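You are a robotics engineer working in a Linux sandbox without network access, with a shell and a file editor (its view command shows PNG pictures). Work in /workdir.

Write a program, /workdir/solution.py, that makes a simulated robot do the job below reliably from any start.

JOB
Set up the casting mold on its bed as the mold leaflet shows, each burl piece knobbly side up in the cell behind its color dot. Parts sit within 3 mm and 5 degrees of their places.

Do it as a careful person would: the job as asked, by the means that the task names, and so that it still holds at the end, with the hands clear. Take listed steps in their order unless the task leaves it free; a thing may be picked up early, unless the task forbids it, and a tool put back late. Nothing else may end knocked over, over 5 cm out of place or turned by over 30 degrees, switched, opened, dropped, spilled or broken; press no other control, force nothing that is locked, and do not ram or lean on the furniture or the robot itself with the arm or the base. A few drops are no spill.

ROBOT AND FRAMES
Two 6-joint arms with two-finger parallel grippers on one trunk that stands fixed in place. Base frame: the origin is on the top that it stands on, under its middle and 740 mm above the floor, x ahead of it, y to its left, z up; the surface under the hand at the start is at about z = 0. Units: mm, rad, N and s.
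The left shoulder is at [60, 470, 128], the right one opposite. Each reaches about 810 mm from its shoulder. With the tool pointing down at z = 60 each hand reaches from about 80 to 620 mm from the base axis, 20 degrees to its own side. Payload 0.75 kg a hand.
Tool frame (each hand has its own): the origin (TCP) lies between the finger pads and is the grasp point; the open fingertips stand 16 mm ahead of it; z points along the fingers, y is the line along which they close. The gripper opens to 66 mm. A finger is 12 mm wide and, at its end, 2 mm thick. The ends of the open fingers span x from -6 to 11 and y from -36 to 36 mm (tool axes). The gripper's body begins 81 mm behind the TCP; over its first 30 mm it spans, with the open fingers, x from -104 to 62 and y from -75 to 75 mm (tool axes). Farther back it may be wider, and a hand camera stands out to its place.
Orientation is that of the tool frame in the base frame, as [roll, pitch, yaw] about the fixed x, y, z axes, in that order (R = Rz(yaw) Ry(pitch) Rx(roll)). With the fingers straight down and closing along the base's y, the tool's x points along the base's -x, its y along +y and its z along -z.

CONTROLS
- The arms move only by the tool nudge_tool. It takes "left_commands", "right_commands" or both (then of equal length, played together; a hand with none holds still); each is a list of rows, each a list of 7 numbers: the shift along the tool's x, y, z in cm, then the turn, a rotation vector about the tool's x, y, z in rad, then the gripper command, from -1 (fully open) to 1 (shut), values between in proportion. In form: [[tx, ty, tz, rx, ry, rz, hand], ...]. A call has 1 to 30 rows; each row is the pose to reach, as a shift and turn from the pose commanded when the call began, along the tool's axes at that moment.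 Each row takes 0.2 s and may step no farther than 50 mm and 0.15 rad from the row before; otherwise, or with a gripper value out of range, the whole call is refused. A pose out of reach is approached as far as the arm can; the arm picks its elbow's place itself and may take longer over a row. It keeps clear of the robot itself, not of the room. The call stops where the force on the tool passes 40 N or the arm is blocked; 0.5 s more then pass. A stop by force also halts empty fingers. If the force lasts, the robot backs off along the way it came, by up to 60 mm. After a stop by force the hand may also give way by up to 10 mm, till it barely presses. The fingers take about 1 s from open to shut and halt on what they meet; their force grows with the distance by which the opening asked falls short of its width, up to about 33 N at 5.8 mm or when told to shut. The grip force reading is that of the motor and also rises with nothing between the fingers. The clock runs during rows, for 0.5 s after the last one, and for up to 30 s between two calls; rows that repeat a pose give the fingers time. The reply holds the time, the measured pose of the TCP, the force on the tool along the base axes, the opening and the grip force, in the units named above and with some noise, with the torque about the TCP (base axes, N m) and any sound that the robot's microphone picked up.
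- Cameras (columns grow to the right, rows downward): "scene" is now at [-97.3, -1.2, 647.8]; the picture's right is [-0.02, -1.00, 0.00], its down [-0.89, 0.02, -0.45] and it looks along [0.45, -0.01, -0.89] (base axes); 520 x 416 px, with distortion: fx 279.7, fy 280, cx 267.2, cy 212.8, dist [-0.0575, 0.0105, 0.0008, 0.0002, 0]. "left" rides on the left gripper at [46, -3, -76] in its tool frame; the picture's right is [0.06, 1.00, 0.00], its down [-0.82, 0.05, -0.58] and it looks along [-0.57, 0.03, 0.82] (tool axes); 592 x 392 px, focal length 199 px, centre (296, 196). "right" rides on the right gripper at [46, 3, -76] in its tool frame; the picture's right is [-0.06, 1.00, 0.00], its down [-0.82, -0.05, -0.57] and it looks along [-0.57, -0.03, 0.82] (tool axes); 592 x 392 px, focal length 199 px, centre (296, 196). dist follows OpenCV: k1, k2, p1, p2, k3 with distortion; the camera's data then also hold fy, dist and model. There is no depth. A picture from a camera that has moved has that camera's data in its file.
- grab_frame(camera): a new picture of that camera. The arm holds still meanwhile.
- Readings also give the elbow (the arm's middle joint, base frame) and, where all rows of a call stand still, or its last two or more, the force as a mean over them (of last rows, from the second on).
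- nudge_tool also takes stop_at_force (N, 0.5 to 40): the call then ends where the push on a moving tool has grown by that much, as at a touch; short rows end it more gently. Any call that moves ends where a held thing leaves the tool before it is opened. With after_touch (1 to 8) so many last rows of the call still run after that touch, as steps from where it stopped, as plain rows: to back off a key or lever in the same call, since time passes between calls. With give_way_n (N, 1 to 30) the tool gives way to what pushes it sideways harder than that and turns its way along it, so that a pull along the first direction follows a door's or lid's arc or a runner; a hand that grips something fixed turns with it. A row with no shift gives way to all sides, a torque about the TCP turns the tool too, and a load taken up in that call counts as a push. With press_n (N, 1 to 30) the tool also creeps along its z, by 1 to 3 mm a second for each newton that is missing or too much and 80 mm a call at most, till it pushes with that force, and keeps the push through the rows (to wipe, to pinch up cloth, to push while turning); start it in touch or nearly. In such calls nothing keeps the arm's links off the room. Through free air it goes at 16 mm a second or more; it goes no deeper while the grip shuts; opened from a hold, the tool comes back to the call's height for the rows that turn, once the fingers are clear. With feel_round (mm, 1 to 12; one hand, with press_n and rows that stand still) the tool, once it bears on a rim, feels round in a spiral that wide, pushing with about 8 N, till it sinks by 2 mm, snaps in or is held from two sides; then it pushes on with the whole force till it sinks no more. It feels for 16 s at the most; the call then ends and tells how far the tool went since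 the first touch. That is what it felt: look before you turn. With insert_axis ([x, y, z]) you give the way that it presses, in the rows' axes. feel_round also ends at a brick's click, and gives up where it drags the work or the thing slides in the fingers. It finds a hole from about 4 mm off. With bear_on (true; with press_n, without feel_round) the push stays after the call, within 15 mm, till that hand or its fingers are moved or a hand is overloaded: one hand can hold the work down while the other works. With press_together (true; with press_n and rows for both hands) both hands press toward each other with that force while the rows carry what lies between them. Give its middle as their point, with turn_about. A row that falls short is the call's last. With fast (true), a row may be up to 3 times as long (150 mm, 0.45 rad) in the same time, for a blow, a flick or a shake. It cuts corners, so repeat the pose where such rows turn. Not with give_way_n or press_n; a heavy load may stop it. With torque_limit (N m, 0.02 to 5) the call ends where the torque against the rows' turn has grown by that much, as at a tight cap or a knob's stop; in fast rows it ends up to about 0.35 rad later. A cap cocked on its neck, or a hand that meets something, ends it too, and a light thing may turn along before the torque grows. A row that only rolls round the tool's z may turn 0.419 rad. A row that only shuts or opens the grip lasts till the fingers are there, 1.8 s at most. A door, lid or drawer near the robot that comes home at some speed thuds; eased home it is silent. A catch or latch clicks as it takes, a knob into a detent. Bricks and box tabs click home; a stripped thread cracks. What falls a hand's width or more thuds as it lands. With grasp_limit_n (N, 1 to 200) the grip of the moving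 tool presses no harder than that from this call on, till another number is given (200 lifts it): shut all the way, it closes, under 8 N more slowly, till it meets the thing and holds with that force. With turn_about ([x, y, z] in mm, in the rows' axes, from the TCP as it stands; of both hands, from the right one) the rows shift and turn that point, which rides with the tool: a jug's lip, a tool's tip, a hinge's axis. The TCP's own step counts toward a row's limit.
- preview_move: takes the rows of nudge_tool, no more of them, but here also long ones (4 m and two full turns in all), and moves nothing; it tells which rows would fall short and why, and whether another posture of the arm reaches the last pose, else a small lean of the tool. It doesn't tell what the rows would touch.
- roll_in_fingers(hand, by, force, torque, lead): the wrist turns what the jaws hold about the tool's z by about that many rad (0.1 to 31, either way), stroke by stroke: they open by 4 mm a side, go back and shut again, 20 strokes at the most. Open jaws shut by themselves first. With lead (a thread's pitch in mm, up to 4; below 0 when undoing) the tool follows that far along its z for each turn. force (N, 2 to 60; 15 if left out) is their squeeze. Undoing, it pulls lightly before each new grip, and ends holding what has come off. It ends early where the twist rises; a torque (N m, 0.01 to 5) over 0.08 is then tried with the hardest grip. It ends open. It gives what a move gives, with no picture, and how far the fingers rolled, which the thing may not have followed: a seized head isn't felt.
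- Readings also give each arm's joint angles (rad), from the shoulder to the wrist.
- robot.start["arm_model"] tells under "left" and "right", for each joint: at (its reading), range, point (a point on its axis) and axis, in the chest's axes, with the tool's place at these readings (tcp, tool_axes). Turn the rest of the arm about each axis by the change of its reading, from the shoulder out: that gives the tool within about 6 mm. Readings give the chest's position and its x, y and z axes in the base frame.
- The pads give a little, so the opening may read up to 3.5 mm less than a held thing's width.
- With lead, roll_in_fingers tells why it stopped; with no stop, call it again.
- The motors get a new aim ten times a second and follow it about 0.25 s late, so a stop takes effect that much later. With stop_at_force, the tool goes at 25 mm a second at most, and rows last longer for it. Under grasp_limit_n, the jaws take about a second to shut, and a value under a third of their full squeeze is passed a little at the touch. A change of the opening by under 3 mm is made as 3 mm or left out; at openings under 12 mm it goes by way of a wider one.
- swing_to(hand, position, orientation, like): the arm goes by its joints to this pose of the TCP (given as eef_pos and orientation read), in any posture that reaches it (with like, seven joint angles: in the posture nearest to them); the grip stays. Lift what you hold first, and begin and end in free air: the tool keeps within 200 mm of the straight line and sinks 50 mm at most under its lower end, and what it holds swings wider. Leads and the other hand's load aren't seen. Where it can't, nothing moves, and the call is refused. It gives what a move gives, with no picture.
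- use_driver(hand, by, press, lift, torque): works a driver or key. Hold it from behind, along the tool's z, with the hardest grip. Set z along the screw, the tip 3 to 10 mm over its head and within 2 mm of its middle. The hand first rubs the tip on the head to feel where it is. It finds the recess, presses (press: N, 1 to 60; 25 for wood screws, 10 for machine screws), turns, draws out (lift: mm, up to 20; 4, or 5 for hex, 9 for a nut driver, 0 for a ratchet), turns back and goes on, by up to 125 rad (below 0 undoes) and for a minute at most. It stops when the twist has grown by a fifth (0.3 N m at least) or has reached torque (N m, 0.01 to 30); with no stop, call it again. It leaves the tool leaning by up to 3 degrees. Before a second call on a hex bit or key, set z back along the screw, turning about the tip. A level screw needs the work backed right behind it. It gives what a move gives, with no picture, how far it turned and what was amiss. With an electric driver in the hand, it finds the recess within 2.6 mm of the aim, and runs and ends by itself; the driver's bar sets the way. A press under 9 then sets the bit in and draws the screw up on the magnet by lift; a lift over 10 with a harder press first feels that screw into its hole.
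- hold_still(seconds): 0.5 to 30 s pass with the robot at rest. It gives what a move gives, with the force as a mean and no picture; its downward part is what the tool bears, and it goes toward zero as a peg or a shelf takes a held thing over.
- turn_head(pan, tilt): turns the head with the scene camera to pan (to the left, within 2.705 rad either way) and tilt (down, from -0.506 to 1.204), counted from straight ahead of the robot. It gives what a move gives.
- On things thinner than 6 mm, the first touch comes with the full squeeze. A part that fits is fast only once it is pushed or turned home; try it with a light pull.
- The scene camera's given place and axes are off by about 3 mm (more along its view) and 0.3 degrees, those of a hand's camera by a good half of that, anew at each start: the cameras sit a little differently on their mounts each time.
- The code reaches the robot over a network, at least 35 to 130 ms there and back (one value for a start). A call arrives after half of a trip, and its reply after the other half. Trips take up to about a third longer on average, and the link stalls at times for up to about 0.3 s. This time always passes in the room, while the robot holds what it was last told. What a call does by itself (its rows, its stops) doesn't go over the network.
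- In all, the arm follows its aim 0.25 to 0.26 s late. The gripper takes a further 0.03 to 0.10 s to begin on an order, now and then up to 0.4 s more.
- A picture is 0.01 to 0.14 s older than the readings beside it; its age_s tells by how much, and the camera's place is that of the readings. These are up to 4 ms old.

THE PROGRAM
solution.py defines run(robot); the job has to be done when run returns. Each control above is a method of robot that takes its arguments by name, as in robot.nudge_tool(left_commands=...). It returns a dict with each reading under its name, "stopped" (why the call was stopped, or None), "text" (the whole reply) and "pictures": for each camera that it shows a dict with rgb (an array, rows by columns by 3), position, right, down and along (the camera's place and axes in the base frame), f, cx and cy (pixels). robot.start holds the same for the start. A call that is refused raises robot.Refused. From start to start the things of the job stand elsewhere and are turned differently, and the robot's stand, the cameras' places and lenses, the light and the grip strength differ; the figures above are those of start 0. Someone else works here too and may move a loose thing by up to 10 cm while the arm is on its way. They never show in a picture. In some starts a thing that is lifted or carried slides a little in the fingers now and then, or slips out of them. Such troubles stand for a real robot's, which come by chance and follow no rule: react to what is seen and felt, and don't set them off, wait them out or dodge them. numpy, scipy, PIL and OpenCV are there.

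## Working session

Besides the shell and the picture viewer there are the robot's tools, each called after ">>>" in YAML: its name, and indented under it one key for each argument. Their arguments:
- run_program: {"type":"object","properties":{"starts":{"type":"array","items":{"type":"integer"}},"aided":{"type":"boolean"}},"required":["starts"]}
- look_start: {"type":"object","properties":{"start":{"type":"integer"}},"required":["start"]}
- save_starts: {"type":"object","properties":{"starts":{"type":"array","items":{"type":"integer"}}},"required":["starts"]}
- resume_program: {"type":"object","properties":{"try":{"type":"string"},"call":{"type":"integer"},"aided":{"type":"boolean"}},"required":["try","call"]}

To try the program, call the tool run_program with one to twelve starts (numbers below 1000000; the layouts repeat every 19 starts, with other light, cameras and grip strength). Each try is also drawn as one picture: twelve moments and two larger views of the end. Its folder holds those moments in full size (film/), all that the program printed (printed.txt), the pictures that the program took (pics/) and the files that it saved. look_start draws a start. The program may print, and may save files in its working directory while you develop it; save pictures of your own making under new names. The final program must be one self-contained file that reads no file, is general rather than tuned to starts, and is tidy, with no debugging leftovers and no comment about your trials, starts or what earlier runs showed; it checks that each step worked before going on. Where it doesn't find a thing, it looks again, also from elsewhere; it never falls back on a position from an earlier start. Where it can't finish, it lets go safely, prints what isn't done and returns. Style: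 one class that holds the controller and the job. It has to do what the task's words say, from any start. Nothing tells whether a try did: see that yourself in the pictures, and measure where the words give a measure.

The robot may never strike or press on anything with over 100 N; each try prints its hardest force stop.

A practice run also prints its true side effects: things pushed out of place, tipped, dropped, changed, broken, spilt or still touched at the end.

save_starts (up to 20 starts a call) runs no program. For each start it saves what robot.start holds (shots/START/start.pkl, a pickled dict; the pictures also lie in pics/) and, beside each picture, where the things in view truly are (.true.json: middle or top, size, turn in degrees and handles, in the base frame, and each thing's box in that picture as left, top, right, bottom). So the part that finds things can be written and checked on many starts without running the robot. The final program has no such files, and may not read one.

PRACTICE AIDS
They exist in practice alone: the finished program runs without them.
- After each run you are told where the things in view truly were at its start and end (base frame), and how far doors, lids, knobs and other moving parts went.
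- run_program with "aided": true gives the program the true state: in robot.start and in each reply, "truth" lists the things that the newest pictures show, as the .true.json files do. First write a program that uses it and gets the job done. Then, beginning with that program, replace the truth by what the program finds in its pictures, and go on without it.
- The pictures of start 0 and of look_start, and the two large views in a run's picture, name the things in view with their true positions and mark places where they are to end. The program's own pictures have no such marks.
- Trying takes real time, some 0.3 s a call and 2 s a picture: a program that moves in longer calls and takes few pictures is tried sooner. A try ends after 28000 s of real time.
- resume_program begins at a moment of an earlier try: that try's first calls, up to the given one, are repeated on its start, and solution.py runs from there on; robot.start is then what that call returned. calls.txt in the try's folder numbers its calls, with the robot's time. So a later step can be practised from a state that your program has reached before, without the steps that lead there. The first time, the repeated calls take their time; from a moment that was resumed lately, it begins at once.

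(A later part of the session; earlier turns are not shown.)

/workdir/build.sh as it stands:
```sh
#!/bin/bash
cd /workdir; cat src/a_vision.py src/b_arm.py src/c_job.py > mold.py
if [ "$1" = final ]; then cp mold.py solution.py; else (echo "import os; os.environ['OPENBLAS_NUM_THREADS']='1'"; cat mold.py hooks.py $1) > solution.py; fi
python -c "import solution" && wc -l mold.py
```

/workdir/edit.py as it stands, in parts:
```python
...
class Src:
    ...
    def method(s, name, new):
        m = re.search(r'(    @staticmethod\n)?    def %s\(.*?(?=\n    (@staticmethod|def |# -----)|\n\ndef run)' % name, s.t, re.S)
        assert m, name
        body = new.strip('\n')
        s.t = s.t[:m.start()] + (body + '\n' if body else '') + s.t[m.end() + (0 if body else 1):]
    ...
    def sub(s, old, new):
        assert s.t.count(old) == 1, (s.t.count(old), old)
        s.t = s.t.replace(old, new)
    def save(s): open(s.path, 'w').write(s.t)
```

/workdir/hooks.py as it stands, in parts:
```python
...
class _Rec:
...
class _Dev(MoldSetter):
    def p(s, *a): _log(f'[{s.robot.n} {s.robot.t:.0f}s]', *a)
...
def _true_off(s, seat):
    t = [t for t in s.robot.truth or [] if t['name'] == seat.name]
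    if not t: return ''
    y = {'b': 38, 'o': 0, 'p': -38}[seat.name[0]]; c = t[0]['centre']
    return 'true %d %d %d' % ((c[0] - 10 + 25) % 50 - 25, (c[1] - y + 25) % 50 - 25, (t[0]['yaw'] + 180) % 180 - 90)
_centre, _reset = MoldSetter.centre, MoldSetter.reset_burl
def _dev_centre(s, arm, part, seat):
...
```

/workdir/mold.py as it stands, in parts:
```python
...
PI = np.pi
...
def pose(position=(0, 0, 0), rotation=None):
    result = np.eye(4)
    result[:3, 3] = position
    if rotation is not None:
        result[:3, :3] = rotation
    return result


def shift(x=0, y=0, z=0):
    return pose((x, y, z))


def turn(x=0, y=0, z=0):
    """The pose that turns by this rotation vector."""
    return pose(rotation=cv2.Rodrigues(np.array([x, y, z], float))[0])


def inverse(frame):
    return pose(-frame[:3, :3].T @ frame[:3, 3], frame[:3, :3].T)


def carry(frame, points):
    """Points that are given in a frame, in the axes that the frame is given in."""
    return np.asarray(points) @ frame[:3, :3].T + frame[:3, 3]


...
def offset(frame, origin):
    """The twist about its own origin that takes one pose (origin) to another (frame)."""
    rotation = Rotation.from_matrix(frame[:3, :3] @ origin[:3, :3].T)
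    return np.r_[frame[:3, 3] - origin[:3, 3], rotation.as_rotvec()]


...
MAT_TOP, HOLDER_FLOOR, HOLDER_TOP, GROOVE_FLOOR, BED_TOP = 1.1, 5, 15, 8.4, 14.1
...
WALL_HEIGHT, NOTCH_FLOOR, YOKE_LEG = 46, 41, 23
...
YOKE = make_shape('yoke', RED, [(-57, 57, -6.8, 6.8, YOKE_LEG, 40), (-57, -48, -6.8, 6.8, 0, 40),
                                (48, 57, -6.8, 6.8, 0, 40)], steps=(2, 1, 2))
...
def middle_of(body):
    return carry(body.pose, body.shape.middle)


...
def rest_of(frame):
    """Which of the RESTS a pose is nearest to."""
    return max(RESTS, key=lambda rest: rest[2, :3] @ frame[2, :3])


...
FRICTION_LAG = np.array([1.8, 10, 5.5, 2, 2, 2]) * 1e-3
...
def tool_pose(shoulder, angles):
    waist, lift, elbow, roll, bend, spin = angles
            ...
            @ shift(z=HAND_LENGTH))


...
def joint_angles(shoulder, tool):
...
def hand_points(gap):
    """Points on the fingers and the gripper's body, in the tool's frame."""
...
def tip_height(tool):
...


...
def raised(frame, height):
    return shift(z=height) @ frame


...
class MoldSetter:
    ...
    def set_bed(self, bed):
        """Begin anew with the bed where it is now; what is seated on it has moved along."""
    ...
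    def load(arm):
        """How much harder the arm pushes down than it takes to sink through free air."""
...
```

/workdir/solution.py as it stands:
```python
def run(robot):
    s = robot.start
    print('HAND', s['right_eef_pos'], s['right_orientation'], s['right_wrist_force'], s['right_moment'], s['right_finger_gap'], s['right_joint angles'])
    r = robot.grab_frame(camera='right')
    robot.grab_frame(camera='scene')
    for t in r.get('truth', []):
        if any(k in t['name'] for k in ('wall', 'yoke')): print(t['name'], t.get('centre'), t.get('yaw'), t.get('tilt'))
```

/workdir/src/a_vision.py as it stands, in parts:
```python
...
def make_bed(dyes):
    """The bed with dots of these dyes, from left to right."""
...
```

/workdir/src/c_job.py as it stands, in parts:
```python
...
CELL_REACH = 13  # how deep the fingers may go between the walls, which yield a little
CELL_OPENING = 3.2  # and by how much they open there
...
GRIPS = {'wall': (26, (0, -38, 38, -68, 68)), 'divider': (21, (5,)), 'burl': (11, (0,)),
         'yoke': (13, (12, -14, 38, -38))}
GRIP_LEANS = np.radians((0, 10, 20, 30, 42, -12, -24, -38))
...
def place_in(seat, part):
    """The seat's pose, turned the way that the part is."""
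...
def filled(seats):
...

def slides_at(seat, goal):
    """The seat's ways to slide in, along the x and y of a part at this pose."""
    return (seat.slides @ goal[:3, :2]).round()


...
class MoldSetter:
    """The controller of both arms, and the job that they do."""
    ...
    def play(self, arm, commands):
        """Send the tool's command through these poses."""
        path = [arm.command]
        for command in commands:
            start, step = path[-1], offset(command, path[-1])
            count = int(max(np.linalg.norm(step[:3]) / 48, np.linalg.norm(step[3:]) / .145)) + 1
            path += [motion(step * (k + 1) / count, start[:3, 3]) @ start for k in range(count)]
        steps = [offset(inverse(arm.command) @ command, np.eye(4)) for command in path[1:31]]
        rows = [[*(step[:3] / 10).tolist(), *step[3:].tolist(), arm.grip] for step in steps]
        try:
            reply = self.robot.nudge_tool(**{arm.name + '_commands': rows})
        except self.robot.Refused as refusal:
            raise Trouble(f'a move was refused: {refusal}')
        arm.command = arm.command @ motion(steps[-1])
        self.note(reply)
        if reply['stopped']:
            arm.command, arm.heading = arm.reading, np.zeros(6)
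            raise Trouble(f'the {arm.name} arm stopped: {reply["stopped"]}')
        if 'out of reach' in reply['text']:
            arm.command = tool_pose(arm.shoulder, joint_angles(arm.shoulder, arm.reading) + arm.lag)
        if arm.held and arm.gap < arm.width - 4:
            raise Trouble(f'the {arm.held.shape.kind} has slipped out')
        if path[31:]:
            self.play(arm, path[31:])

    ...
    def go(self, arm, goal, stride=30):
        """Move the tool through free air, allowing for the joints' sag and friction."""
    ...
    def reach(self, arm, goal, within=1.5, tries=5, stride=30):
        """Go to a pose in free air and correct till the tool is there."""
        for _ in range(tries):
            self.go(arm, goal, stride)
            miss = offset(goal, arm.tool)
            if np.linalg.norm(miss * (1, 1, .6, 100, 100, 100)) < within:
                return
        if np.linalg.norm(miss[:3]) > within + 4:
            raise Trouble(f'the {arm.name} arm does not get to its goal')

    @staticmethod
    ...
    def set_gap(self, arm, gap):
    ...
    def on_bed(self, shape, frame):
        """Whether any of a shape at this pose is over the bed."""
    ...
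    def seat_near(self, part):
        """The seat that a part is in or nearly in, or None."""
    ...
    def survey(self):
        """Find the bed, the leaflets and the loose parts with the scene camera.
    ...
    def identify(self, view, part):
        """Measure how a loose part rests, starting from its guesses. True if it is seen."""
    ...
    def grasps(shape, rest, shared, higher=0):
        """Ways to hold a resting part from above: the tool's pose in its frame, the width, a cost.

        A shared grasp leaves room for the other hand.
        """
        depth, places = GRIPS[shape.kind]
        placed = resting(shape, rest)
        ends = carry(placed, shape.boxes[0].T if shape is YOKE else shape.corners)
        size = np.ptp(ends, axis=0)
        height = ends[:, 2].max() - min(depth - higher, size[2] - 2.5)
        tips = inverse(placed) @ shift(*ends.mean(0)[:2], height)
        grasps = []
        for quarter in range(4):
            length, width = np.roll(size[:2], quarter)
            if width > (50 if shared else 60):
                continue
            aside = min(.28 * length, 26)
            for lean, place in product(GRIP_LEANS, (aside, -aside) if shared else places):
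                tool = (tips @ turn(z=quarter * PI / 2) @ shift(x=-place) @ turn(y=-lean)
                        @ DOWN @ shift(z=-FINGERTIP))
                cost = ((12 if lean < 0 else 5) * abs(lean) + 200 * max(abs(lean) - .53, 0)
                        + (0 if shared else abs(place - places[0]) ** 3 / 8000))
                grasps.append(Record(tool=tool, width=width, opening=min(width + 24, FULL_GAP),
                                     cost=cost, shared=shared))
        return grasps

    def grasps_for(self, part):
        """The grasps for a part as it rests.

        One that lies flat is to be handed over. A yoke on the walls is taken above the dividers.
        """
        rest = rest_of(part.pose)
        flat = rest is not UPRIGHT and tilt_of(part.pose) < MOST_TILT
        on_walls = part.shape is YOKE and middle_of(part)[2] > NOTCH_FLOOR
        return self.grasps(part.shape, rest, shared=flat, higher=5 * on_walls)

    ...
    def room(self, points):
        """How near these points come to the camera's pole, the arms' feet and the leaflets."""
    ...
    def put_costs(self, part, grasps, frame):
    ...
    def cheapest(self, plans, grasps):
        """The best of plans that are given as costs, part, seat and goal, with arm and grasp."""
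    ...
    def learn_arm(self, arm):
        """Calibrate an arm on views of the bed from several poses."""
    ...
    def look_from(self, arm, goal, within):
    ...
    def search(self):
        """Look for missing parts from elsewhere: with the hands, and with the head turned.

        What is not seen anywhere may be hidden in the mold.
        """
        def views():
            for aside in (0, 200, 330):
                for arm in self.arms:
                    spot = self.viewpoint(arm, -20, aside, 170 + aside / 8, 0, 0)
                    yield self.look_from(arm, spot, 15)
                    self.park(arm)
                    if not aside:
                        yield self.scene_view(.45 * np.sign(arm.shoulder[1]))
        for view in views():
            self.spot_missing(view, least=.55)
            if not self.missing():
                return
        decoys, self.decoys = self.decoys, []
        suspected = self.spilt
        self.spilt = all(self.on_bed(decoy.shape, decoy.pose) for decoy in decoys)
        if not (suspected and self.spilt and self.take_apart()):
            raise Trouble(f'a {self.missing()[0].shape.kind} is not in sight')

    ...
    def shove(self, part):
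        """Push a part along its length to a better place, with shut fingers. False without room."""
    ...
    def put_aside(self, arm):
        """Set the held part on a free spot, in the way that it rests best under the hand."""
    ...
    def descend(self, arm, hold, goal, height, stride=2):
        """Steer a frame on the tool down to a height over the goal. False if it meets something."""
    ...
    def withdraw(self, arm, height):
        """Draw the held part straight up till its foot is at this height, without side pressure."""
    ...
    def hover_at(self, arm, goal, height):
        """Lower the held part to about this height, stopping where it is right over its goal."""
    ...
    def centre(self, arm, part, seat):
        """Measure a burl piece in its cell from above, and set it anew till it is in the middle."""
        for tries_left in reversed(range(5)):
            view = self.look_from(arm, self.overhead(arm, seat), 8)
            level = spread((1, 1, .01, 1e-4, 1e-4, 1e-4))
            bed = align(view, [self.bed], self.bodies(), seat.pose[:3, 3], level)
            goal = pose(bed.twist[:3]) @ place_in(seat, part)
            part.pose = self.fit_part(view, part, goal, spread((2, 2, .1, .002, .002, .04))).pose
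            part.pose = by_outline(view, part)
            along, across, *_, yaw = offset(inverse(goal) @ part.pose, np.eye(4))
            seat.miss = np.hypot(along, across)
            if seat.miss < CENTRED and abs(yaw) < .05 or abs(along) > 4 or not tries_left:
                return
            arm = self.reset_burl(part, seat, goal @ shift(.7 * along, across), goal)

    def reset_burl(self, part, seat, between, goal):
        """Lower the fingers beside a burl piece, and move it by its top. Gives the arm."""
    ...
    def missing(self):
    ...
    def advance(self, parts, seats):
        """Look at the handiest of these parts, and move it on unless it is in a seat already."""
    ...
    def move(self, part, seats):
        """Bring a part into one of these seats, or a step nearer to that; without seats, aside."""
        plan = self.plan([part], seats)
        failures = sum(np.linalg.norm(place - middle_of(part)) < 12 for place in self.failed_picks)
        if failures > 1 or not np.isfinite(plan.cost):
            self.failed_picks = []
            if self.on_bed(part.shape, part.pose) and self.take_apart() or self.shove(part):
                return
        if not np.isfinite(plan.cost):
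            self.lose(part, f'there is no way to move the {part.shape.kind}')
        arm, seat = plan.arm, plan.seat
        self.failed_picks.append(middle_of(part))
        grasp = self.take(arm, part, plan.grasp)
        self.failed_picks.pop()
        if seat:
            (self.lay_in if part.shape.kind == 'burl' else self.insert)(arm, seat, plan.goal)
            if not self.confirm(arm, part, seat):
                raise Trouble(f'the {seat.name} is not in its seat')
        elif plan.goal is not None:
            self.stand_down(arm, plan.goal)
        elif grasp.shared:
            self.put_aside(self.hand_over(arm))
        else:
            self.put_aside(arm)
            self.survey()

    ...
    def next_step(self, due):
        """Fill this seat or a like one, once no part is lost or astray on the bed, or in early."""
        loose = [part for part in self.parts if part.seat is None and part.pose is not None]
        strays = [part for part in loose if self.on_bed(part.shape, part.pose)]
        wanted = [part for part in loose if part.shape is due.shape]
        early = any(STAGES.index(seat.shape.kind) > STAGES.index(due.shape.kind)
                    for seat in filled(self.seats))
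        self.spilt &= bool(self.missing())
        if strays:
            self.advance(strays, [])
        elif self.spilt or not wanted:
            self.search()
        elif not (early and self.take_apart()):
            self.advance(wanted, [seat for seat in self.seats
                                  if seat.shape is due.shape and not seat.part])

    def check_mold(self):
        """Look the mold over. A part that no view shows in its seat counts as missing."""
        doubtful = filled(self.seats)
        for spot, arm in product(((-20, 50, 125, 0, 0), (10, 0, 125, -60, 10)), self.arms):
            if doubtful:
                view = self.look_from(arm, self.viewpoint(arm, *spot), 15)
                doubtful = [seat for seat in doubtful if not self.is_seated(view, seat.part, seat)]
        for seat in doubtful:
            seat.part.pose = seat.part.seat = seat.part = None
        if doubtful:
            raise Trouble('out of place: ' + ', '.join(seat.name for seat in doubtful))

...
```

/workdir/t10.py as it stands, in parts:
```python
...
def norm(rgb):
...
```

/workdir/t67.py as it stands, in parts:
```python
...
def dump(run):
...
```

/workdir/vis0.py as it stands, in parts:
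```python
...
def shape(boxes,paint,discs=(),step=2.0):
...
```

```bash
cd /workdir && nproc && cat > t75.py <<'EOF'
import pickle, importlib.util, sys, os, numpy as np
os.environ['OPENBLAS_NUM_THREADS']='1'
def job(run):
    start, log = pickle.load(open(f'/workdir/runs/{run}/log.pkl', 'rb'))
    spec = importlib.util.spec_from_file_location('old', f'/workdir/runs/{run}/solution.py'); m = importlib.util.module_from_spec(spec); spec.loader.exec_module(m)
    class End(BaseException): pass
    class Fake:
        class Refused(Exception): pass
        def __init__(s): s.start = start; s.n = 0
        def __getattr__(s, name):
            def call(**kw):
                if s.n >= len(log) or log[s.n][0] != name: raise End
                s.n += 1; return log[s.n - 1][2]
            return call
    m._log = m._overlay = lambda *a, **k: None
    m._pk = type('x',(),{'dump':staticmethod(lambda *a:None)})
    m.print = lambda *a,**k: None
    lg=m._Dev.let_go; gr=m._Dev.grip
    st={}
    def depth(arm):
        t=m.inverse(arm.hold)
        return 40-m.tip_height(t), 40-m.carry(t,m.hand_points(arm.gap))[:,2].min(), np.degrees(np.arcsin(-t[2,0]))
    def grip(s,arm,part,*a):
        gr(s,arm,part,*a)
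        if part.shape is m.YOKE: st['g']=depth(arm)
    def let_go(s,arm,margin):
        y = arm.held and arm.held.shape is m.YOKE and margin==7
        if y: d=depth(arm); g0=arm.gap; n=s.robot.n; z=arm.held.pose[2,3]; seen=m.carry(arm.tool,m.hand_points(arm.gap))[:,2].min()
        lg(s,arm,margin)
        if y:
            R=[log[k][2] for k in range(n,s.robot.n)]
            print(run,arm.name,'grip %.1f %.1f %.0f'%st['g'],'| end %.1f %.1f %.0f'%d,'z %.1f low %.1f'%(z-26.4,seen-53.1),'gaps',g0,[r[arm.name+'_finger_gap'] for r in R],'F',[r[arm.name+'_wrist_force'][2] for r in R],flush=True)
    m._Dev.let_go=let_go; m._Dev.grip=grip
    os.chdir('/workdir/tmp')
    try: m.run(Fake())
    except End: pass
job(sys.argv[1])
EOF
ls -d runs/05[346]* runs/047* | xargs -n1 basename | timeout 560 xargs -P $(nproc) -n1 python t75.py > tmp/yokes.txt 2>&1; cat tmp/yokes.txt | cut -c5-170
```

```text
2
start112 left grip 13.4 15.1 20 | end 13.0 14.7 20 z 0.2 low -1.4 gaps 13.0 [13.0, 19.3, 20.0, 20.0] F [3.0, 2.4, -5.1, -5.4]
start112 right grip 16.3 18.8 30 | end 15.9 18.4 29 z 0.2 low -4.9 gaps 13.0 [13.0, 20.0, 20.0, 20.0] F [-0.6, -0.6, -5.0, -5.8]
start113 left grip 15.5 15.6 0 | end 14.4 14.5 -0 z -1.0 low -2.3 gaps 12.7 [12.7, 19.7, 19.7, 19.7] F [-1.5, -1.6, -5.3, -5.3]
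start113 left grip 15.2 16.1 10 | end 15.2 16.1 10 z 0.3 low -2.7 gaps 12.7 [12.7, 19.7, 19.7, 19.7] F [-1.1, -0.1, -5.6, -5.0]
start115 left grip 13.0 13.0 0 | end 12.0 12.1 -1 z -0.8 low 0.2 gaps 12.9 [12.9, 19.8, 19.8, 19.8] F [-2.2, -1.5, -5.4, -5.3]
start114 left grip 13.9 13.9 0 | end 14.5 14.5 1 z 0.9 low -0.5 gaps 12.8 [12.8, 19.8, 19.8, 19.8] F [1.2, 0.3, -5.6, -5.3]
start114 left grip 14.0 16.5 30 | end 14.4 16.9 30 z 1.4 low -2.4 gaps 12.8 [12.8, 19.7, 19.8, 19.8] F [0.5, -0.7, -4.2, -5.1]
start115 left grip 13.1 15.6 30 | end 14.0 16.4 28 z 1.2 low -1.9 gaps 12.9 [12.9, 19.8, 19.8, 19.8] F [-0.5, -0.4, -5.5, -3.7]
start116 left grip 13.4 13.4 0 | end 12.5 12.5 -0 z -0.3 low 0.5 gaps 12.8 [12.8, 19.8, 19.8, 19.8] F [-0.8, -0.4, -4.3, -4.6]
start116 left grip 14.9 16.6 20 | end 14.9 16.6 19 z 0.0 low -3.4 gaps 12.8 [12.8, 19.8, 19.8, 19.8] F [-0.1, 1.2, -5.8, -4.5]
start117 left grip 13.2 13.2 -0 | end 12.4 12.5 -1 z 1.1 low 2.0 gaps 13.0 [13.0, 19.8, 19.8, 19.8] F [1.7, 0.8, -4.8, -5.6]
start117 left grip 13.2 14.0 10 | end 12.4 13.7 16 z 1.5 low 0.9 gaps 13.0 [13.0, 19.8, 19.8, 19.8] F [-2.3, -2.0, -5.2, -4.9]
start120 left grip 13.7 13.7 -0 | end 11.6 12.0 4 z 0.3 low 1.4 gaps 12.7 [12.7, 19.7, 19.7, 19.7] F [2.0, -0.8, -4.9, -5.3]
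start120 right grip 14.1 15.8 20 | end 12.9 15.0 24 z 0.3 low -1.5 gaps 12.7 [12.7, 19.7, 19.7, 19.7] F [0.6, 0.6, -5.3, -5.0]
start119 left grip 13.4 13.4 0 | end 13.4 13.4 -0 z 0.2 low 0.1 gaps 13.0 [13.0, 20.0, 20.0, 20.0] F [-1.3, -1.9, -5.0, -4.7]
start119 left grip 13.6 16.1 30 | end 13.5 15.9 30 z 1.2 low -1.6 gaps 13.0 [13.0, 20.0, 20.0, 20.0] F [-0.8, -0.2, -4.5, -5.4]
start121 left grip 13.8 14.7 10 | end 13.5 14.4 10 z 0.7 low -0.5 gaps 12.9 [12.9, 19.9, 19.9, 19.9] F [4.5, -1.1, -5.5, -4.5]
start122 left grip 14.5 16.2 20 | end 14.7 16.4 20 z 0.4 low -2.8 gaps 13.0 [13.0, 20.0, 20.0, 20.0] F [-3.6, -4.0, -3.9, -5.2]
start121 right grip 13.4 13.4 -0 | end 12.9 13.0 -1 z 0.6 low 0.8 gaps 12.9 [12.9, 19.9, 19.9, 19.9] F [0.4, 0.1, -5.5, -4.9]
start122 right grip 14.4 14.5 0 | end 14.6 14.6 1 z 0.7 low -0.8 gaps 13.0 [13.0, 20.0, 20.0, 20.0] F [-0.7, 0.5, -4.2, -4.2]
start118 left grip 13.2 15.2 -24 | end 13.9 15.9 -24 z 1.5 low -1.3 gaps 12.9 [12.9, 19.9, 19.9, 19.9] F [0.1, -0.6, -5.0, -4.3]
start118 right grip 14.5 17.0 30 | end 14.3 16.8 30 z -0.3 low -3.9 gaps 12.9 [12.9, 19.9, 19.9, 19.9] F [-3.8, -1.2, -5.4, -5.4]
start123 left grip 13.7 15.4 20 | end 13.5 15.1 20 z 0.4 low -1.7 gaps 12.9 [12.9, 20.0, 20.0, 20.0] F [-3.1, -2.1, -5.9, -5.0]
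start123 left grip 13.2 15.6 30 | end 13.5 16.0 30 z 1.0 low -1.8 gaps 12.9 [12.9, 20.0, 20.0, 20.0] F [-1.3, -0.5, -5.7, -5.1]
start125 left grip 14.1 15.8 20 | end 13.4 15.1 20 z 0.6 low -1.3 gaps 13.0 [13.0, 19.8, 19.8, 19.8] F [3.9, 2.6, -5.0, -5.3]
start125 right grip 15.8 18.3 30 | end 16.9 19.4 30 z 0.7 low -5.5 gaps 13.0 [13.0, 19.8, 19.8, 19.8] F [-0.5, 0.0, -5.7, -4.8]
start124 right grip 13.6 13.6 0 | end 13.5 13.5 0 z 0.2 low -0.1 gaps 12.8 [12.8, 19.8, 19.8, 19.8] F [0.3, -0.5, -5.0, -4.4]
start124 left grip 14.6 15.4 10 | end 13.9 14.8 10 z -0.6 low -2.1 gaps 12.8 [12.8, 19.4, 19.8, 19.8] F [3.1, 1.9, -4.3, -4.4]
start126 left grip 14.1 14.9 10 | end 13.7 14.6 10 z 0.6 low -0.8 gaps 12.9 [12.9, 19.8, 19.8, 19.8] F [6.6, 0.2, -4.3, -4.1]
start126 right grip 14.1 14.1 0 | end 14.1 14.1 -0 z -0.6 low -1.4 gaps 12.9 [12.9, 19.8, 19.8, 19.8] F [0.2, 0.5, -4.8, -5.2]
start127 left grip 13.0 13.1 0 | end 13.4 13.4 1 z 0.4 low 0.3 gaps 12.8 [12.8, 19.8, 19.8, 19.8] F [-0.1, -0.2, -5.6, -5.4]
start127 left grip 14.0 16.0 -24 | end 10.1 12.4 -27 z -1.7 low -0.9 gaps 12.8 [12.8, 19.8, 19.8, 19.8] F [6.7, 1.0, -4.6, -5.6]
start129 left grip 13.3 13.3 0 | end 12.9 12.9 -0 z -0.2 low 0.0 gaps 12.9 [12.9, 19.9, 19.9, 19.9] F [0.6, -0.5, -5.8, -5.7]
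start129 left grip 14.8 17.3 30 | end 13.8 16.3 30 z 0.4 low -2.7 gaps 12.9 [12.9, 19.9, 19.9, 19.9] F [-1.8, 1.2, -5.0, -4.8]
start128 left grip 13.2 14.1 10 | end 12.5 13.4 10 z 0.4 low 0.4 gaps 12.9 [12.9, 19.8, 19.8, 19.8] F [-0.8, -1.0, -4.4, -4.9]
start128 right grip 13.8 16.3 30 | end 13.3 16.0 33 z 0.7 low -2.1 gaps 12.9 [12.9, 19.8, 19.8, 19.8] F [-0.9, -1.0, -5.7, -5.5]
start130 left grip 13.9 13.9 -0 | end 14.2 14.2 0 z 0.0 low -0.9 gaps 12.9 [12.9, 19.9, 19.9, 19.9] F [-1.3, -1.0, -5.0, -4.7]
start130 left grip 15.0 17.1 -24 | end 15.8 17.8 -24 z 1.3 low -3.3 gaps 12.9 [12.9, 19.9, 19.9, 19.9] F [-1.5, 1.0, -4.9, -4.6]
start131 left grip 14.1 15.8 20 | end 13.7 15.4 20 z -0.2 low -2.6 gaps 13.1 [13.1, 19.5, 19.8, 19.8] F [1.5, 1.0, -5.7, -4.9]
start131 right grip 14.4 17.0 30 | end 12.5 15.4 35 z 0.2 low -2.1 gaps 13.1 [13.1, 19.8, 19.8, 19.8] F [1.3, 1.5, -6.2, -5.4]
start132 left grip 14.4 14.4 -0 | end 13.2 13.3 -1 z -0.5 low -0.6 gaps 13.0 [13.0, 20.0, 20.0, 20.0] F [1.3, -0.1, -5.8, -5.1]
start132 left grip 13.5 14.3 10 | end 14.1 14.9 10 z 1.1 low -0.5 gaps 13.0 [13.0, 20.0, 20.0, 20.0] F [-0.2, 0.5, -5.3, -5.7]
start133 left grip 12.7 13.5 10 | end 12.6 13.5 10 z 0.7 low 0.4 gaps 12.9 [12.9, 20.0, 20.0, 20.0] F [-2.0, -0.7, -5.4, -5.3]
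start134 left grip 15.3 15.3 -0 | end 15.7 15.7 0 z -0.4 low -2.9 gaps 12.9 [12.9, 18.9, 19.9, 19.9] F [8.6, 4.5, -5.4, -5.8]
start133 left grip 12.9 15.4 30 | end 12.4 14.8 30 z 0.4 low -1.2 gaps 12.9 [12.9, 20.0, 20.0, 20.0] F [0.0, -0.2, -5.2, -6.2]
start134 right grip 13.6 13.6 0 | end 13.6 13.6 0 z 0.6 low 0.3 gaps 12.9 [12.9, 19.9, 19.9, 19.9] F [3.5, 1.2, -5.1, -4.7]
```

```bash
cd /workdir && sed -n 62,215p src/a_vision.py; grep -n -A22 "^def by_outline" src/a_vision.py; cat x_resume.py tmp/x_both.py x_cap.py edit.py
```

```text
    return np.linalg.norm(offset(frame, other) * (1, 1, 1, 200, 200, 200))


def spread(sigmas, frame=None):
    """The covariance of a twist whose six sigmas are given along a frame's axes."""
    axes = np.eye(6) if frame is None else np.kron(np.eye(2), frame[:3, :3])
    return (axes * np.square(sigmas)) @ axes.T


# ------------------------------------------------------------------ the things of the job

MAT, SLATE, WHITE, RED = (95, 130, 105), (72, 75, 80), (225, 239, 242), (190, 70, 55)
WOOD = (165, 143, 95)
DYES = {'blue': (66, 124, 185), 'orange': (195, 130, 55), 'purple': (130, 88, 170)}
MAT_TOP, HOLDER_FLOOR, HOLDER_TOP, GROOVE_FLOOR, BED_TOP = 1.1, 5, 15, 8.4, 14.1
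WALL_Y, SLOT_X, CELL_X, NOTCH_X = 41, (-57, -19, 19, 57), (-38, 0, 38), 73
WALL_HEIGHT, NOTCH_FLOOR, YOKE_LEG = 46, 41, 23


def creases(boxes):
    """The ends of the creases of a union of boxes."""
    grid = [np.unique(boxes[:, axis]) for axis in range(3)]
    cells = np.stack(np.meshgrid(*[(g[1:] + g[:-1]) / 2 for g in grid], indexing='ij'), -1)
    cells = cells[..., None, :]
    solid = np.pad(((cells > boxes[..., 0]) & (cells < boxes[..., 1])).all(-1).any(-1), 1)
    lines = []
    for a, b, c in ((0, 1, 2), (1, 2, 0), (2, 0, 1)):
        bend = np.diff(np.diff(solid.transpose(a, b, c).astype(int), axis=1), axis=2) != 0
        for j, k in zip(*np.nonzero(bend.any(0))):
            for ends in grid[a][np.flatnonzero(np.diff(bend[:, j, k]))].reshape(-1, 2):
                line = np.zeros((2, 3))
                line[:, a], line[:, b], line[:, c] = ends, grid[b][j], grid[c][k]
                lines.append(line)
    return lines


def ring(x, y, z):
    """The sides of a level polygon with these corners."""
    corners = np.c_[x, y, np.full(len(x), z)]
    return list(zip(corners, np.roll(corners, 1, axis=0)))


def make_shape(kind, colour, boxes, dots=(), lines=(), steps=(2, 2, 2), rough=0):
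    """A model made of boxes, long along its x and standing on its z = 0, with dots on top.

    Its creases and the further lines are sampled at a step that depends on their direction.
    Its top may be rough by so many mm.
    """
    boxes = np.array(boxes, float).reshape(-1, 3, 2)
    low, high = boxes[..., 0].min(0), boxes[..., 1].max(0)
    lines = creases(boxes) + list(lines)
    angles = np.linspace(0, 2 * PI, 32, endpoint=False)
    for x, y, radius, _ in dots:
        lines += ring(x + radius * np.cos(angles), y + radius * np.sin(angles), high[2] + .4)
    points, directions = [], []
    for first, last in lines:
        length = np.linalg.norm(last - first)
        direction = (last - first) / length
        step = steps[np.abs(direction).argmax()]
        count = max(1, int((length - 1) / step))
        places = (np.arange(count) - (count - 1) / 2) * step
        points += [(first + last) / 2 + place * direction for place in places]
        directions += [direction] * count
    corners = np.array([(x, y, z) for x in (low[0], high[0]) for y in (low[1], high[1])
                        for z in (low[2], high[2])])
    points = np.array(points)
    return Record(kind=kind, colour=np.array(colour, float), boxes=boxes, dots=dots,
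                  points=points, directions=np.array(directions), corners=corners,
                  slack=rough * (points[:, 2] > high[2] - 3), size=high - low,
                  middle=(low + high) / 2)


def make_bed(dyes):
    """The bed with dots of these dyes, from left to right."""
    lands = ((-75, -WALL_Y - 6.5), (-WALL_Y + 6.5, WALL_Y - 6.5), (WALL_Y + 6.5, 70))
    boxes = [(-110, 110, -75, 70, MAT_TOP, GROOVE_FLOOR)]
    boxes += [(-110, 110, *land, MAT_TOP, BED_TOP) for land in lands]
    boxes += [(*end, -75, 70, MAT_TOP, BED_TOP) for end in ((-110, -85.5), (85.5, 110))]
    dots = [(x, -62, 8, dye) for x, dye in zip(CELL_X, dyes)]
    return make_shape('bed', SLATE, boxes, dots, steps=(3, 3, 3))


def make_wall():
    """The slots are in the wall's +y face."""
    inner, outer = NOTCH_X - 7.5, NOTCH_X + 7.5
    cuts = [-85, -outer, -inner, *(x + s for x in SLOT_X for s in (-4.5, 4.5)), inner, outer, 85]
    boxes = [(*land, -6, 6, 0, WALL_HEIGHT) for land in np.reshape(cuts, (-1, 2))]
    boxes += [(-inner, inner, -6, 2, 0, WALL_HEIGHT), (-85, -inner, -6, 6, 0, NOTCH_FLOOR),
              (inner, 85, -6, 6, 0, NOTCH_FLOOR)]
    return make_shape('wall', WHITE, boxes)


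BED, WALL = make_bed(DYES), make_wall()
DIVIDER = make_shape('divider', WHITE, [(-38.5, 38.5, -4, 4, 0, 39)], steps=(2, .5, 2),
                     lines=ring((-37.5, 37.5, 37.5, -37.5), (-3, -3, 3, 3), 40))  # a bevelled top
YOKE = make_shape('yoke', RED, [(-57, 57, -6.8, 6.8, YOKE_LEG, 40), (-57, -48, -6.8, 6.8, 0, 40),
                                (48, 57, -6.8, 6.8, 0, 40)], steps=(2, 1, 2))
BURLS = {dye: make_shape('burl', colour, [(-29, 29, -12.5, 12.5, 0, 31)], rough=1)
         for dye, colour in DYES.items()}

UPRIGHT, LYING, ON_END = turn(), turn(x=PI / 2), turn(y=PI / 2)
RESTS = (UPRIGHT, LYING, inverse(LYING), ON_END, inverse(ON_END), LYING @ LYING)


def about_middle(shape, rotation):
    """A rotation of a shape about its middle, as a pose in the shape's frame."""
    return pose(shape.middle) @ rotation @ pose(-shape.middle)


def middle_of(body):
    return carry(body.pose, body.shape.middle)


def top_of(shape, frame):
    return carry(frame, shape.corners)[:, 2].max()


def extent(shape, rest):
    """The length, width and height of a shape that is turned from upright by one of the RESTS."""
    return np.abs(rest[:3, :3]) @ shape.size


def resting(shape, rest):
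    """The pose of the shape that rests like this on the plane z = 0."""
    return shift(z=extent(shape, rest)[2] / 2) @ rest @ pose(-shape.middle)


def rest_of(frame):
    """Which of the RESTS a pose is nearest to."""
    return max(RESTS, key=lambda rest: rest[2, :3] @ frame[2, :3])


def tilt_of(frame):
    return np.arccos(min(rest_of(frame)[2, :3] @ frame[2, :3], 1))


def stands(frame):
    return rest_of(frame) is UPRIGHT and tilt_of(frame) < .12


# ------------------------------------------------------------------ pictures

def hue(rgb):
    light = np.log(np.maximum(rgb, 8))
    return light[..., ::2] - light[..., 1:2]


def mat_colour(image):
    """How the mat looks in a picture. Whatever the cast, it is the least red of the greens."""
    colours = cv2.resize(image, None, fx=1 / 8, fy=1 / 8, interpolation=cv2.INTER_AREA)
    greens = colours[colours[..., 1] > np.maximum(1.05 * colours[..., 2], 45)]
    redness = hue(greens)[:, 0]
    if np.sum(redness < -.05) < 25:
        return MAT
464:def by_outline(view, burl):
465-    """A burl piece's pose, bettered by the outline of its lit top as seen from straight above."""
466-    spots = np.mgrid[-33:33:.25, -16:16:.25].T
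467-    on_top = np.dstack([spots, np.full(spots.shape[:2], burl.shape.size[2])])
468-    pixels = project(view, carry(burl.pose, on_top))[0]
469-    light = sample(view.image, pixels).max(2)
470-    lit = (sample(hue_map(view, burl.shape.colour), pixels) > .2) & (light > .65 * np.median(light))
471-    lit = cv2.morphologyEx(np.uint8(lit), cv2.MORPH_OPEN, np.ones((9, 9)))
472-    middle, size, angle = cv2.minAreaRect(np.float32(spots[lit > 0]))
473-    if np.abs(np.sort(size) - burl.shape.size[1::-1]).max() > 3:
474-        return burl.pose
475-    return burl.pose @ shift(*middle) @ turn(z=np.radians((angle + 45) % 90 - 45))
476-
477-
478-def top_pattern(shape, rest):
479-    """42 points along the top of a resting shape, then 48 points just round it."""
480-    ends = carry(resting(shape, rest), shape.boxes.transpose(0, 2, 1))
481-    low, high = ends.min(1), ends.max(1)
482-    spots = np.random.default_rng(0).uniform(low.min(0) - 9, high.max(0) + 9, (3000, 3))
483-    outside = np.maximum(low - spots[:, None], spots[:, None] - high)[..., :2].max(2)
484-    distance = outside.min(1)
485-    spots[:, 2] = np.where(outside <= np.maximum(distance, 0)[:, None], high[:, 2], 0).max(1)
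486-    inner = spots[distance < -1][:42]
# dev harness: goes on from a moment of an earlier run with that run's state
def run(robot):
    import json; _sys.path.insert(0, '/workdir'); import rj
    name, n = json.load(open('/workdir/tmp/resume.json'))
    cache = f'/workdir/tmp/state_{name}_{n}.pkl'
    if not _os.path.exists(cache):
        m, old = rj.job(name, n)
        _pk.dump((old.robot.start, old.arms, old.bed, old.seats, old.parts, old.leaflets, old.scene), open(cache, 'wb'))
    start, arms, bed, seats, parts, leaflets, scene = _pk.load(open(cache, 'rb'))
    cv2.setNumThreads(1); r = _Rec(robot); r.start = start; job = _Dev(r)
    bed.shape = make_bed(DYES); job.set_bed(bed)
    for a in arms: a.learnt = True
    for new, old in zip(job.parts, parts):
        new.pose = old.pose; new.eye = scene.camera[:3, 3]
        for a, b in zip(job.seats, seats):
            if b.part is old: a.part, new.seat = new, a
        for arm in arms:
            if arm.held is old: arm.held = new
    job.arms, job.leaflets, job.scene, job.troubles = arms, leaflets, scene, 1
    try: job.run()
    finally:
        _pk.dump((r.start, r.log), open('log.pkl', 'wb')); print('cpu %.0f calls %d' % (_tm.process_time(), r.n))
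# test harness: lets go of some parts just after lifting them, or on the way
_KINDS = {'wall': [1], 'divider': [1, 3], 'burl': [2], 'yoke': [1]}
_N = {}
_take = _Dev.take
def _slip_take(s, arm, part, grasp):
    fresh = stands(part.pose)
    made = _take(s, arm, part, grasp)
    k = part.shape.kind; _N[k] = _N.get(k, 0) + fresh
    if fresh and _N[k] in _KINDS[k]:
        rng = np.random.default_rng(int(abs(arm.errors[0]) * 1e6) + s.robot.n)
        s.go(arm, shift(*rng.normal(size=2) * 5, -rng.uniform(0, 30)) @ arm.tool @ turn(x=rng.normal() * .1, y=rng.normal() * .1))
        arm.held = None; s.set_gap(arm, 66); s.robot.hold_still(seconds=1); part.pose = None
        raise Trouble('TEST DROP')
    return made
_Dev.take = _slip_take
# test harness: ends the run at a cap on the calls
_CAP = 2200
class _Cap(BaseException): pass
_work = _Dev.work
def _capped_step(s, due, _inner=_Dev.next_step):
    if s.robot.n > _CAP: raise _Cap
    _inner(s, due)
_Dev.next_step = _capped_step
def _capped_run(s, _inner=_Dev.run):
    try: _inner(s)
    except _Cap: s.p('CAP'); s.finish()
_Dev.run = _capped_run
# test harness: ends the run at a cap on the calls
_CAP = 1700
class _Cap(BaseException): pass
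_work = _Dev.work
def _capped_step(s, due, _inner=_Dev.next_step):
    if s.robot.n > _CAP: raise _Cap
    _inner(s, due)
_Dev.next_step = _capped_step
def _capped_run(s, _inner=_Dev.run):
    try: _inner(s)
    except _Cap: s.p('CAP'); s.finish()
_Dev.run = _capped_run
import re
class Src:
    def __init__(s, path): s.path = path; s.t = open(path).read()
    def method(s, name, new):
        m = re.search(r'(    @staticmethod\n)?    def %s\(.*?(?=\n    (@staticmethod|def |# -----)|\n\ndef run)' % name, s.t, re.S)
        assert m, name
        body = new.strip('\n')
        s.t = s.t[:m.start()] + (body + '\n' if body else '') + s.t[m.end() + (0 if body else 1):]
    def func(s, name, new):
        m = re.search(r'^def %s\(.*?(?=\n\n\n|\Z)' % name, s.t, re.S | re.M)
        assert m, name
        s.t = s.t[:m.start()] + new.strip('\n') + s.t[m.end():]
    def sub(s, old, new):
        assert s.t.count(old) == 1, (s.t.count(old), old)
        s.t = s.t.replace(old, new)
    def save(s): open(s.path, 'w').write(s.t)
```

```bash
cd /workdir && cp -r src keep/src_066 && cat > e75.py <<'EOF'
from edit import Src
s = Src('src/c_job.py')
s.sub("""        if 'out of reach' in reply['text']:
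            arm.command = tool_pose(arm.shoulder, joint_angles(arm.shoulder, arm.reading) + arm.lag)
""", """        if 'out of reach' in reply['text']:
            self.start_afresh(arm)
""")
s.sub("""    @staticmethod
    def path(arm, start, goal, stride):""", """    @staticmethod
    def start_afresh(arm):
        \"\"\"Count on from the reading, when it is no longer known what the robot's command is.\"\"\"
        arm.command, arm.lag = arm.reading, -FRICTION_LAG * arm.heading

    @staticmethod
    def path(arm, start, goal, stride):""")
s.sub("""        if np.linalg.norm(miss[:3]) > within + 4:
""", """        if np.linalg.norm(miss[:3]) > within + 4:
            self.start_afresh(arm)
""")
s.sub("'yoke': (13, (12, -14, 38, -38))}", "'yoke': (12, (12, -14, 38, -38))}")
s.sub("""        A shared grasp leaves room for the other hand.
""", """        A shared grasp leaves room for the other hand. Beside a yoke, the corner of a leaning
        finger has to stay above the next divider, or it would wedge there.
""")
s.sub("""                tool = (tips @ turn(z=quarter * PI / 2) @ shift(x=-place) @ turn(y=-lean)
""", """                corner = 5 * abs(np.sin(lean)) * (shape is YOKE and not shared)
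                tool = (tips @ turn(z=quarter * PI / 2) @ shift(-place, 0, corner) @ turn(y=-lean)
""")
s.sub("higher=5 * on_walls", "higher=3 * on_walls")
s.sub("""            arm = self.reset_burl(part, seat, goal @ shift(.7 * along, across), goal)
""", """            holder = self.pinch(part, goal)
            if holder:
                arm = holder
                self.go(arm, raised(arm.tool, 8), stride=4)
                self.hover_at(arm, goal, 0)
                self.let_go(arm, CELL_OPENING)
""")
s.method('reset_burl', '''
    def pinch(self, part, goal):
        """Grip a burl piece near this pose in a cell. Gives the arm, or None without room."""
        grasps = self.grasps(part.shape, rest_of(part.pose), shared=False)
        costs = self.put_costs(part, grasps, raised(goal, 12)) + [grasp.cost for grasp in grasps]
        plan = self.cheapest([(costs, part, None, goal)], grasps)
        if not np.isfinite(plan.cost):
            return None
        along, across, _ = carry(inverse(goal), part.pose[:3, 3])
        arm, tool = plan.arm, goal @ shift(.7 * along, across) @ plan.grasp.tool
        tool = raised(tool, GROOVE_FLOOR + WALL_HEIGHT - CELL_REACH - tip_height(tool))
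        self.look_from(arm, raised(tool, 30), 2.5)
        self.set_gap(arm, plan.grasp.width + CELL_OPENING)
        self.descend(arm, np.eye(4), tool, 0)
        if offset(arm.tool, tool)[2] > 2:
            self.let_go(arm, 0)
            return None
        self.grip(arm, part, part.pose, plan.grasp)
        return arm
''')
s.sub("""            if self.on_bed(part.shape, part.pose) and self.take_apart() or self.shove(part):
                return
""", """            if self.on_bed(part.shape, part.pose) and (self.lift_out(part) or self.take_apart()):
                return
            if not self.seat_near(part) and self.shove(part):
                return
""")
s.method('take_apart', '''
    def lift_out(self, part):
        """Put aside a burl piece that stands in a cell. False if it is not to be had so."""
        _, aside, height = carry(inverse(self.bed.pose), middle_of(part))
        if part.shape.kind != 'burl' or abs(aside) > 4 or height > BED_TOP + part.shape.size[2] * .6:
            return False
        arm = self.pinch(part, pose(-aside * self.bed.pose[:3, 1]) @ part.pose)
        if arm:
            unseat(part)
            self.withdraw(arm, GROOVE_FLOOR + WALL_HEIGHT)
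            self.put_aside(arm)
        return bool(arm)

    def take_apart(self):
        """Put aside the last seated part that the fingers can get at. False if there is none."""
        for part in [seat.part for seat in filled(self.seats)][::-1]:
            if np.isfinite(self.plan([part], []).cost):
                unseat(part)
                self.move(part, [])
                return True
            if self.lift_out(part):
                return True
        return False
''')
s.sub("""def slides_at(seat, goal):""", """def unseat(part):
    if part.seat:
        part.seat.part = None
    part.seat = None


def slides_at(seat, goal):""")
s.sub('''        """Fill this seat or a like one, once no part is lost or astray on the bed, or in early."""
''', '''        """Fill this seat or a like one, once no part is lost or astray on the bed, or in early.

        Parts that are only a little out of their seats lock one another, so the last goes first.
        """
''')
s.sub("""            self.advance(strays, [])
""", """            self.advance([part for part in strays if not self.seat_near(part)] or strays[-1:], [])
""")
s.sub("A part that no view shows in its seat counts as missing.", "A part that no view shows in its seat is loose, or missing.")
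s.sub("""        for seat in doubtful:
            seat.part.pose = seat.part.seat = seat.part = None
""", """        for part in [seat.part for seat in doubtful]:
            unseat(part)
            if not self.identify(view, part):
                part.pose = None
""")
s.save()
h = open('hooks.py').read()
h = h[:h.index('_centre, _reset = ')] + '''_centre, _pinch, _lift = MoldSetter.centre, MoldSetter.pinch, MoldSetter.lift_out
def _dev_centre(s, arm, part, seat):
    _centre(s, arm, part, seat); s.p('CENTRED', seat.name[:3], '%.1f' % seat.miss, (offset(part.pose, place_in(seat, part)) * _DEG)[[0, 1, 5]].round(1), _true_off(s, seat))
def _dev_pinch(s, part, goal):
    s.p('RESET', (offset(part.pose, goal) * _DEG)[[0, 1, 5]].round(1)); s.ref = goal; r = _pinch(s, part, goal); s.p('PINCHED', r and r.name); return r
def _dev_lift(s, part):
    r = _lift(s, part); s.p('LIFTOUT', part.shape.kind, r); return r
_Dev.centre, _Dev.pinch, _Dev.lift_out = _dev_centre, _dev_pinch, _dev_lift
'''
open('hooks.py', 'w').write(h)
EOF
python e75.py && cat > x_frame.py <<'EOF'
# dev harness: resume with every part believed seated, but for those in _LOOSE
_LOOSE = ['right yoke']
def run(robot):
    cv2.setNumThreads(1); r = _Rec(robot); job = _Dev(r)
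    try:
        for arm in job.arms: job.go(arm, raised(arm.tool, 30))
        job.spot_missing = lambda *a, **k: None
        job.survey(); del job.spot_missing
        for part, seat in zip(job.parts, job.seats):
            part = next(p for p in job.parts if p.shape is seat.shape and p.pose is None)
            part.pose, part.eye = seat.pose, job.scene.camera[:3, 3]
        for arm in job.arms: job.learn_arm(arm)
        for seat in job.seats:
            part = next(p for p in job.parts if p.pose is seat.pose)
            if seat.name not in _LOOSE: seat.part, part.seat = part, seat
        job.troubles = 1
        job.run()
    finally:
        _pk.dump((r.start, r.log), open('log.pkl', 'wb')); print('cpu %.0f calls %d' % (_tm.process_time(), r.n))
EOF
sed 's/_CAP = 1700/_CAP = 2600/' x_cap.py | cat x_frame.py - > tmp/x_f.py && ./build.sh tmp/x_f.py && python lint.py; cat res.sh seg2.sh
```

```text
1977 mold.py
unused local .0 in genexpr
unused local .0 in genexpr
unused local .0 in genexpr
unused local .0 in genexpr
unused local dots in find_bed
unused local shown in find_bed
unused local gap in hand_points
unused local width in hand_points
unused local thickness in hand_points
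unused local start in play
unused local .0 in genexpr
unused local direct in cross
unused local .0 in genexpr
unused local .0 in genexpr
unused local .0 in genexpr
unused local prior in spot
unused local among in matches
unused local .0 in genexpr
unused local seat in make_seats
unused local top in make_seats
unused local notch in make_seats
unused local .0 in genexpr
unused local sightline in suppositions
unused local lifts in suppositions
unused local sigmas in identify
unused local part in crowding
unused local arm in costs
unused local frame in pick_costs
unused local frame in put_costs
unused local entries in seat_costs
unused local .0 in genexpr
unused local .0 in genexpr
unused local .0 in genexpr
unused local .0 in genexpr
unused local .0 in genexpr
unused local .0 in genexpr
unused local length in shove
unused local tips in shove
unused local facing in shove
unused local .0 in genexpr
unused local .0 in genexpr
unused local .0 in genexpr
unused local pitch in is_askew
unused local .0 in genexpr
unused local .0 in genexpr
unused local .0 in genexpr
unused local .0 in genexpr
unused __init__
unknown self. set()
#!/bin/bash
# usage: res.sh NNN : compact course of each start of a batch
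for d in runs/$1_start*; do echo -n "${d#runs/}: "; grep -E "FEEL|SEATED|CHECKED|RECOVER|SLID|^\[[0-9]+\] TEXT|RELAY|MEET|APART|SEARCH|SHOVE|RESET" $d/dbg.txt | awk '/FEEL/{printf "%s", ($NF=="True"?"+":"-")} /SEATED/{printf "%s%s%s ", substr($4,1,1),substr($5,1,1),(/True/?"":"!")} /CHECKED.*False/{printf "?"} /RECOVER/{printf "R%s] ",$1} /SLID/{printf "~"} /TEXT/{printf "T"} /RELAY/{printf "down "} /MEET/{printf "meet "} /APART$/{printf "apart "} /SEARCH /{printf "search "} /SHOVE /{printf "shove "} /RESET/{printf "reset "} END{print ""}'; done
#!/bin/bash
# usage: seg2.sh RUN a b [width] : the main lines of dbg.txt between two calls
awk -v a=$2 -v b=$3 '{n=substr($1,2)+0} n>=a && n<=b' runs/$1/dbg.txt | grep -v "creep\|descend\|  cal \|  held\|TAP\|withdraw\|SPLAY\|ASKEW\|CHECKED.*True" | cut -c1-${4:-170} | sed 's/ [0-9]*s\]/]/'
```

>>> resume_program:
  try: "055_start137"
  call: 929

```text
start 137: the program crashed; ended at 1493 s after 10 calls; force stops 0; side effects: none; picture: runs/067_start137/film.png
truly, at the start (base frame, mm): slotted side wall middle [257.0, 218.0, 23.0], turned -79.0 degrees; red clamp yoke middle [487.0, 367.0, 20.0], turned -46.0 degrees; slotted side wall middle [139.0, 72.0, 23.0], turned -109.0 degrees; red clamp yoke middle [384.0, 81.0, 20.0], turned 159.0 degrees; white mold divider middle [102.0, -56.0, 25.0], turned -87.0 degrees; white mold divider middle [105.0, -100.0, 25.0], turned -87.0 degrees; white mold divider middle [107.0, -144.0, 25.0], turned -87.0 degrees; white mold divider middle [110.0, -188.0, 25.0], turned -87.0 degrees; blue burl piece middle [402.0, -266.0, 17.0], turned -87.0 degrees; orange burl piece middle [210.0, -369.0, 17.0], turned 146.0 degrees; purple burl piece middle [360.0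, -114.0, 17.0], turned 143.0 degrees; mold leaflet middle [523.0, 66.0, 133.0], turned -90.0 degrees; divider holder middle [106.0, -122.0, 8.0], turned -87.0 degrees
truly, at the end (base frame, mm): slotted side wall middle [219.0, -5.0, 34.0], turned -90.0 degrees; red clamp yoke middle [260.0, 68.0, 47.0], turned 89.0 degrees; slotted side wall middle [301.0, -6.0, 34.0], turned 90.0 degrees; red clamp yoke middle [260.0, -72.0, 56.0], turned 89.0 degrees; white mold divider middle [260.0, 14.0, 34.0], turned 89.0 degrees; white mold divider middle [260.0, 51.0, 34.0], turned 89.0 degrees; white mold divider middle [261.0, -24.0, 34.0], turned -91.0 degrees; white mold divider middle [261.0, -62.0, 34.0], turned 89.0 degrees; blue burl piece middle [259.0, 34.0, 31.0], turned 89.0 degrees; orange burl piece middle [259.0, -5.0, 31.0], turned -91.0 degrees; purple burl piece middle [260.0, -43.0, 31.0], turned 89.0 degrees; white oil strainer middle [253.0, 490.0, 21.0], turned -90.0 degrees; red exhaust valve middle [253.0, 535.0, 17.0], turned -90.0 degrees; small steel washer middle [195.0, 555.0, 21.0], turned -90.0 degrees; short green vane middle [253.0, 580.0, 20.0], turned 0.0 degrees; pump parts board middle [225.0, 595.0, 12.0], turned -90.0 degrees
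cpu 1 calls 10
Traceback (most recent call last):
  File "solution.py", line 2126, in run
    job.survey(); del job.spot_missing
    ~~~~~~~~~~^^
  File "solution.py", line 2014, in survey
    r = super().survey(*a, **k); _overlay(s.scene, s.bodies(), f'{s.robot.n:04d}_scene')
  File "solution.py", line 931, in survey
    raise Trouble('the bed is not in sight')
<run_path>.Trouble: the bed is not in sight
```

```bash
cd /workdir && python - <<'EOF'
import t58, pickle
m, j = t58.job('056_start137', 20)
pickle.dump((j.bed.pose, [d[3] for d in j.bed.shape.dots]), open('/workdir/tmp/bed.pkl', 'wb')); print(j.bed.pose, j.bed.shape.dots)
EOF
python - <<'EOF'
s=open('/workdir/x_frame.py').read()
s=s.replace("        job.spot_missing = lambda","        p, d = _pk.load(open('/workdir/tmp/bed.pkl', 'rb')); job.set_bed(Record(shape=make_bed(d), pose=p))\n        job.spot_missing = lambda")
open('/workdir/x_frame.py','w').write(s)
EOF
sed 's/_CAP = 1700/_CAP = 2600/' x_cap.py | cat x_frame.py - > tmp/x_f.py && ./build.sh tmp/x_f.py; sed -n 515,561p src/a_vision.py
```

```text
cpu 5 calls 21
[[  0.01   1.     0.   256.06]
 [ -1.     0.01   0.    -1.41]
 [  0.    -0.     1.    -0.  ]
 [  0.     0.     0.     1.  ]] [(-38, -62, 8, 'blue'), (0, -62, 8, 'orange'), (38, -62, 8, 'purple')]
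1977 mold.py

def find_bed(view):
    """The bed in the scene camera's picture, with its pose and the order of its dots, or None."""
    paint = np.minimum(1.7 * paint_map(view, SLATE), 1)
    seeds = seeds_in(view, cv2.blur(paint, (21, 21)) * .7)
    seeds = seeds[at_height(view, seeds, BED_TOP)[:, 0] > 120]
    if not len(seeds):
        return None
    rough = search_top(view, paint, seeds, BED, UPRIGHT, lambda spots: np.full(len(spots), MAT_TOP))
    choices = []
    for yaw in (0, PI):
        bed = Record(shape=BED, pose=rough.pose @ about_middle(BED, turn(z=yaw)))
        fit = align(view, [bed], [bed], bed.pose[:3, 3], spread((6, 6, .01, 1e-4, 1e-4, .05)))
        found = motion(fit.twist, bed.pose[:3, 3]) @ bed.pose
        dots = project(view, carry(found, [(x, y, BED_TOP) for x, y, _, _ in BED.dots]))[0]
        shown = {dye: sample(paint_map(view, DYES[dye]), dots[None])[0] for dye in DYES}
        for dyes in permutations(DYES):
            agreement = np.mean([shown[dye][k] for k, dye in enumerate(dyes)])
            choices.append((agreement * fit.share, found, dyes))
    score, found, dyes = max(choices, key=lambda choice: choice[0])
    return Record(shape=make_bed(dyes), pose=found) if score > .3 else None


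def find_leaflets(view):
    """A mask of the big white sheets, and the foot line of the nearest one as two points."""
    white = np.uint8(paint_map(view, WHITE) > .4)
    _, labels, stats, _ = cv2.connectedComponentsWithStats(white)
    sheets, feet = np.zeros_like(white), []
    for label in 1 + np.flatnonzero(stats[1:, cv2.CC_STAT_AREA] > 1500):
        pixels = np.argwhere(labels == label)[:, ::-1]
        if at_height(view, pixels.astype(float), 0)[:, 0].max() < 750:
            continue
        lowest = np.array([(u, pixels[pixels[:, 0] == u, 1].max() + .5)
                           for u in np.unique(pixels[:, 0])])
        spots = at_height(view, lowest, 0)[:, :2]
        first, second = np.random.default_rng(0).choice(spots, (2, 300))
        normals = (second - first)[:, ::-1] * (1, -1) + 1e-6
        normals /= np.linalg.norm(normals, axis=1)[:, None]
        normals *= np.sign(normals[:, :1])
        behind = np.einsum('kni,ki->kn', spots - first[:, None], normals)
        best = ((np.abs(behind) < 5).sum(1) * (normals[:, 0] > .5)).argmax()
        ends = spots[np.abs(behind[best]) < 5][[0, -1]]
        pixels = pixels[(at_height(view, pixels, 0)[:, :2] - first[best]) @ normals[best] > -4]
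        if len(pixels) and np.linalg.norm(ends[1] - ends[0]) > 1:
            cv2.fillConvexPoly(sheets, cv2.convexHull(np.int32(pixels)), 1)
            feet.append(ends)
    return sheets, feet
```

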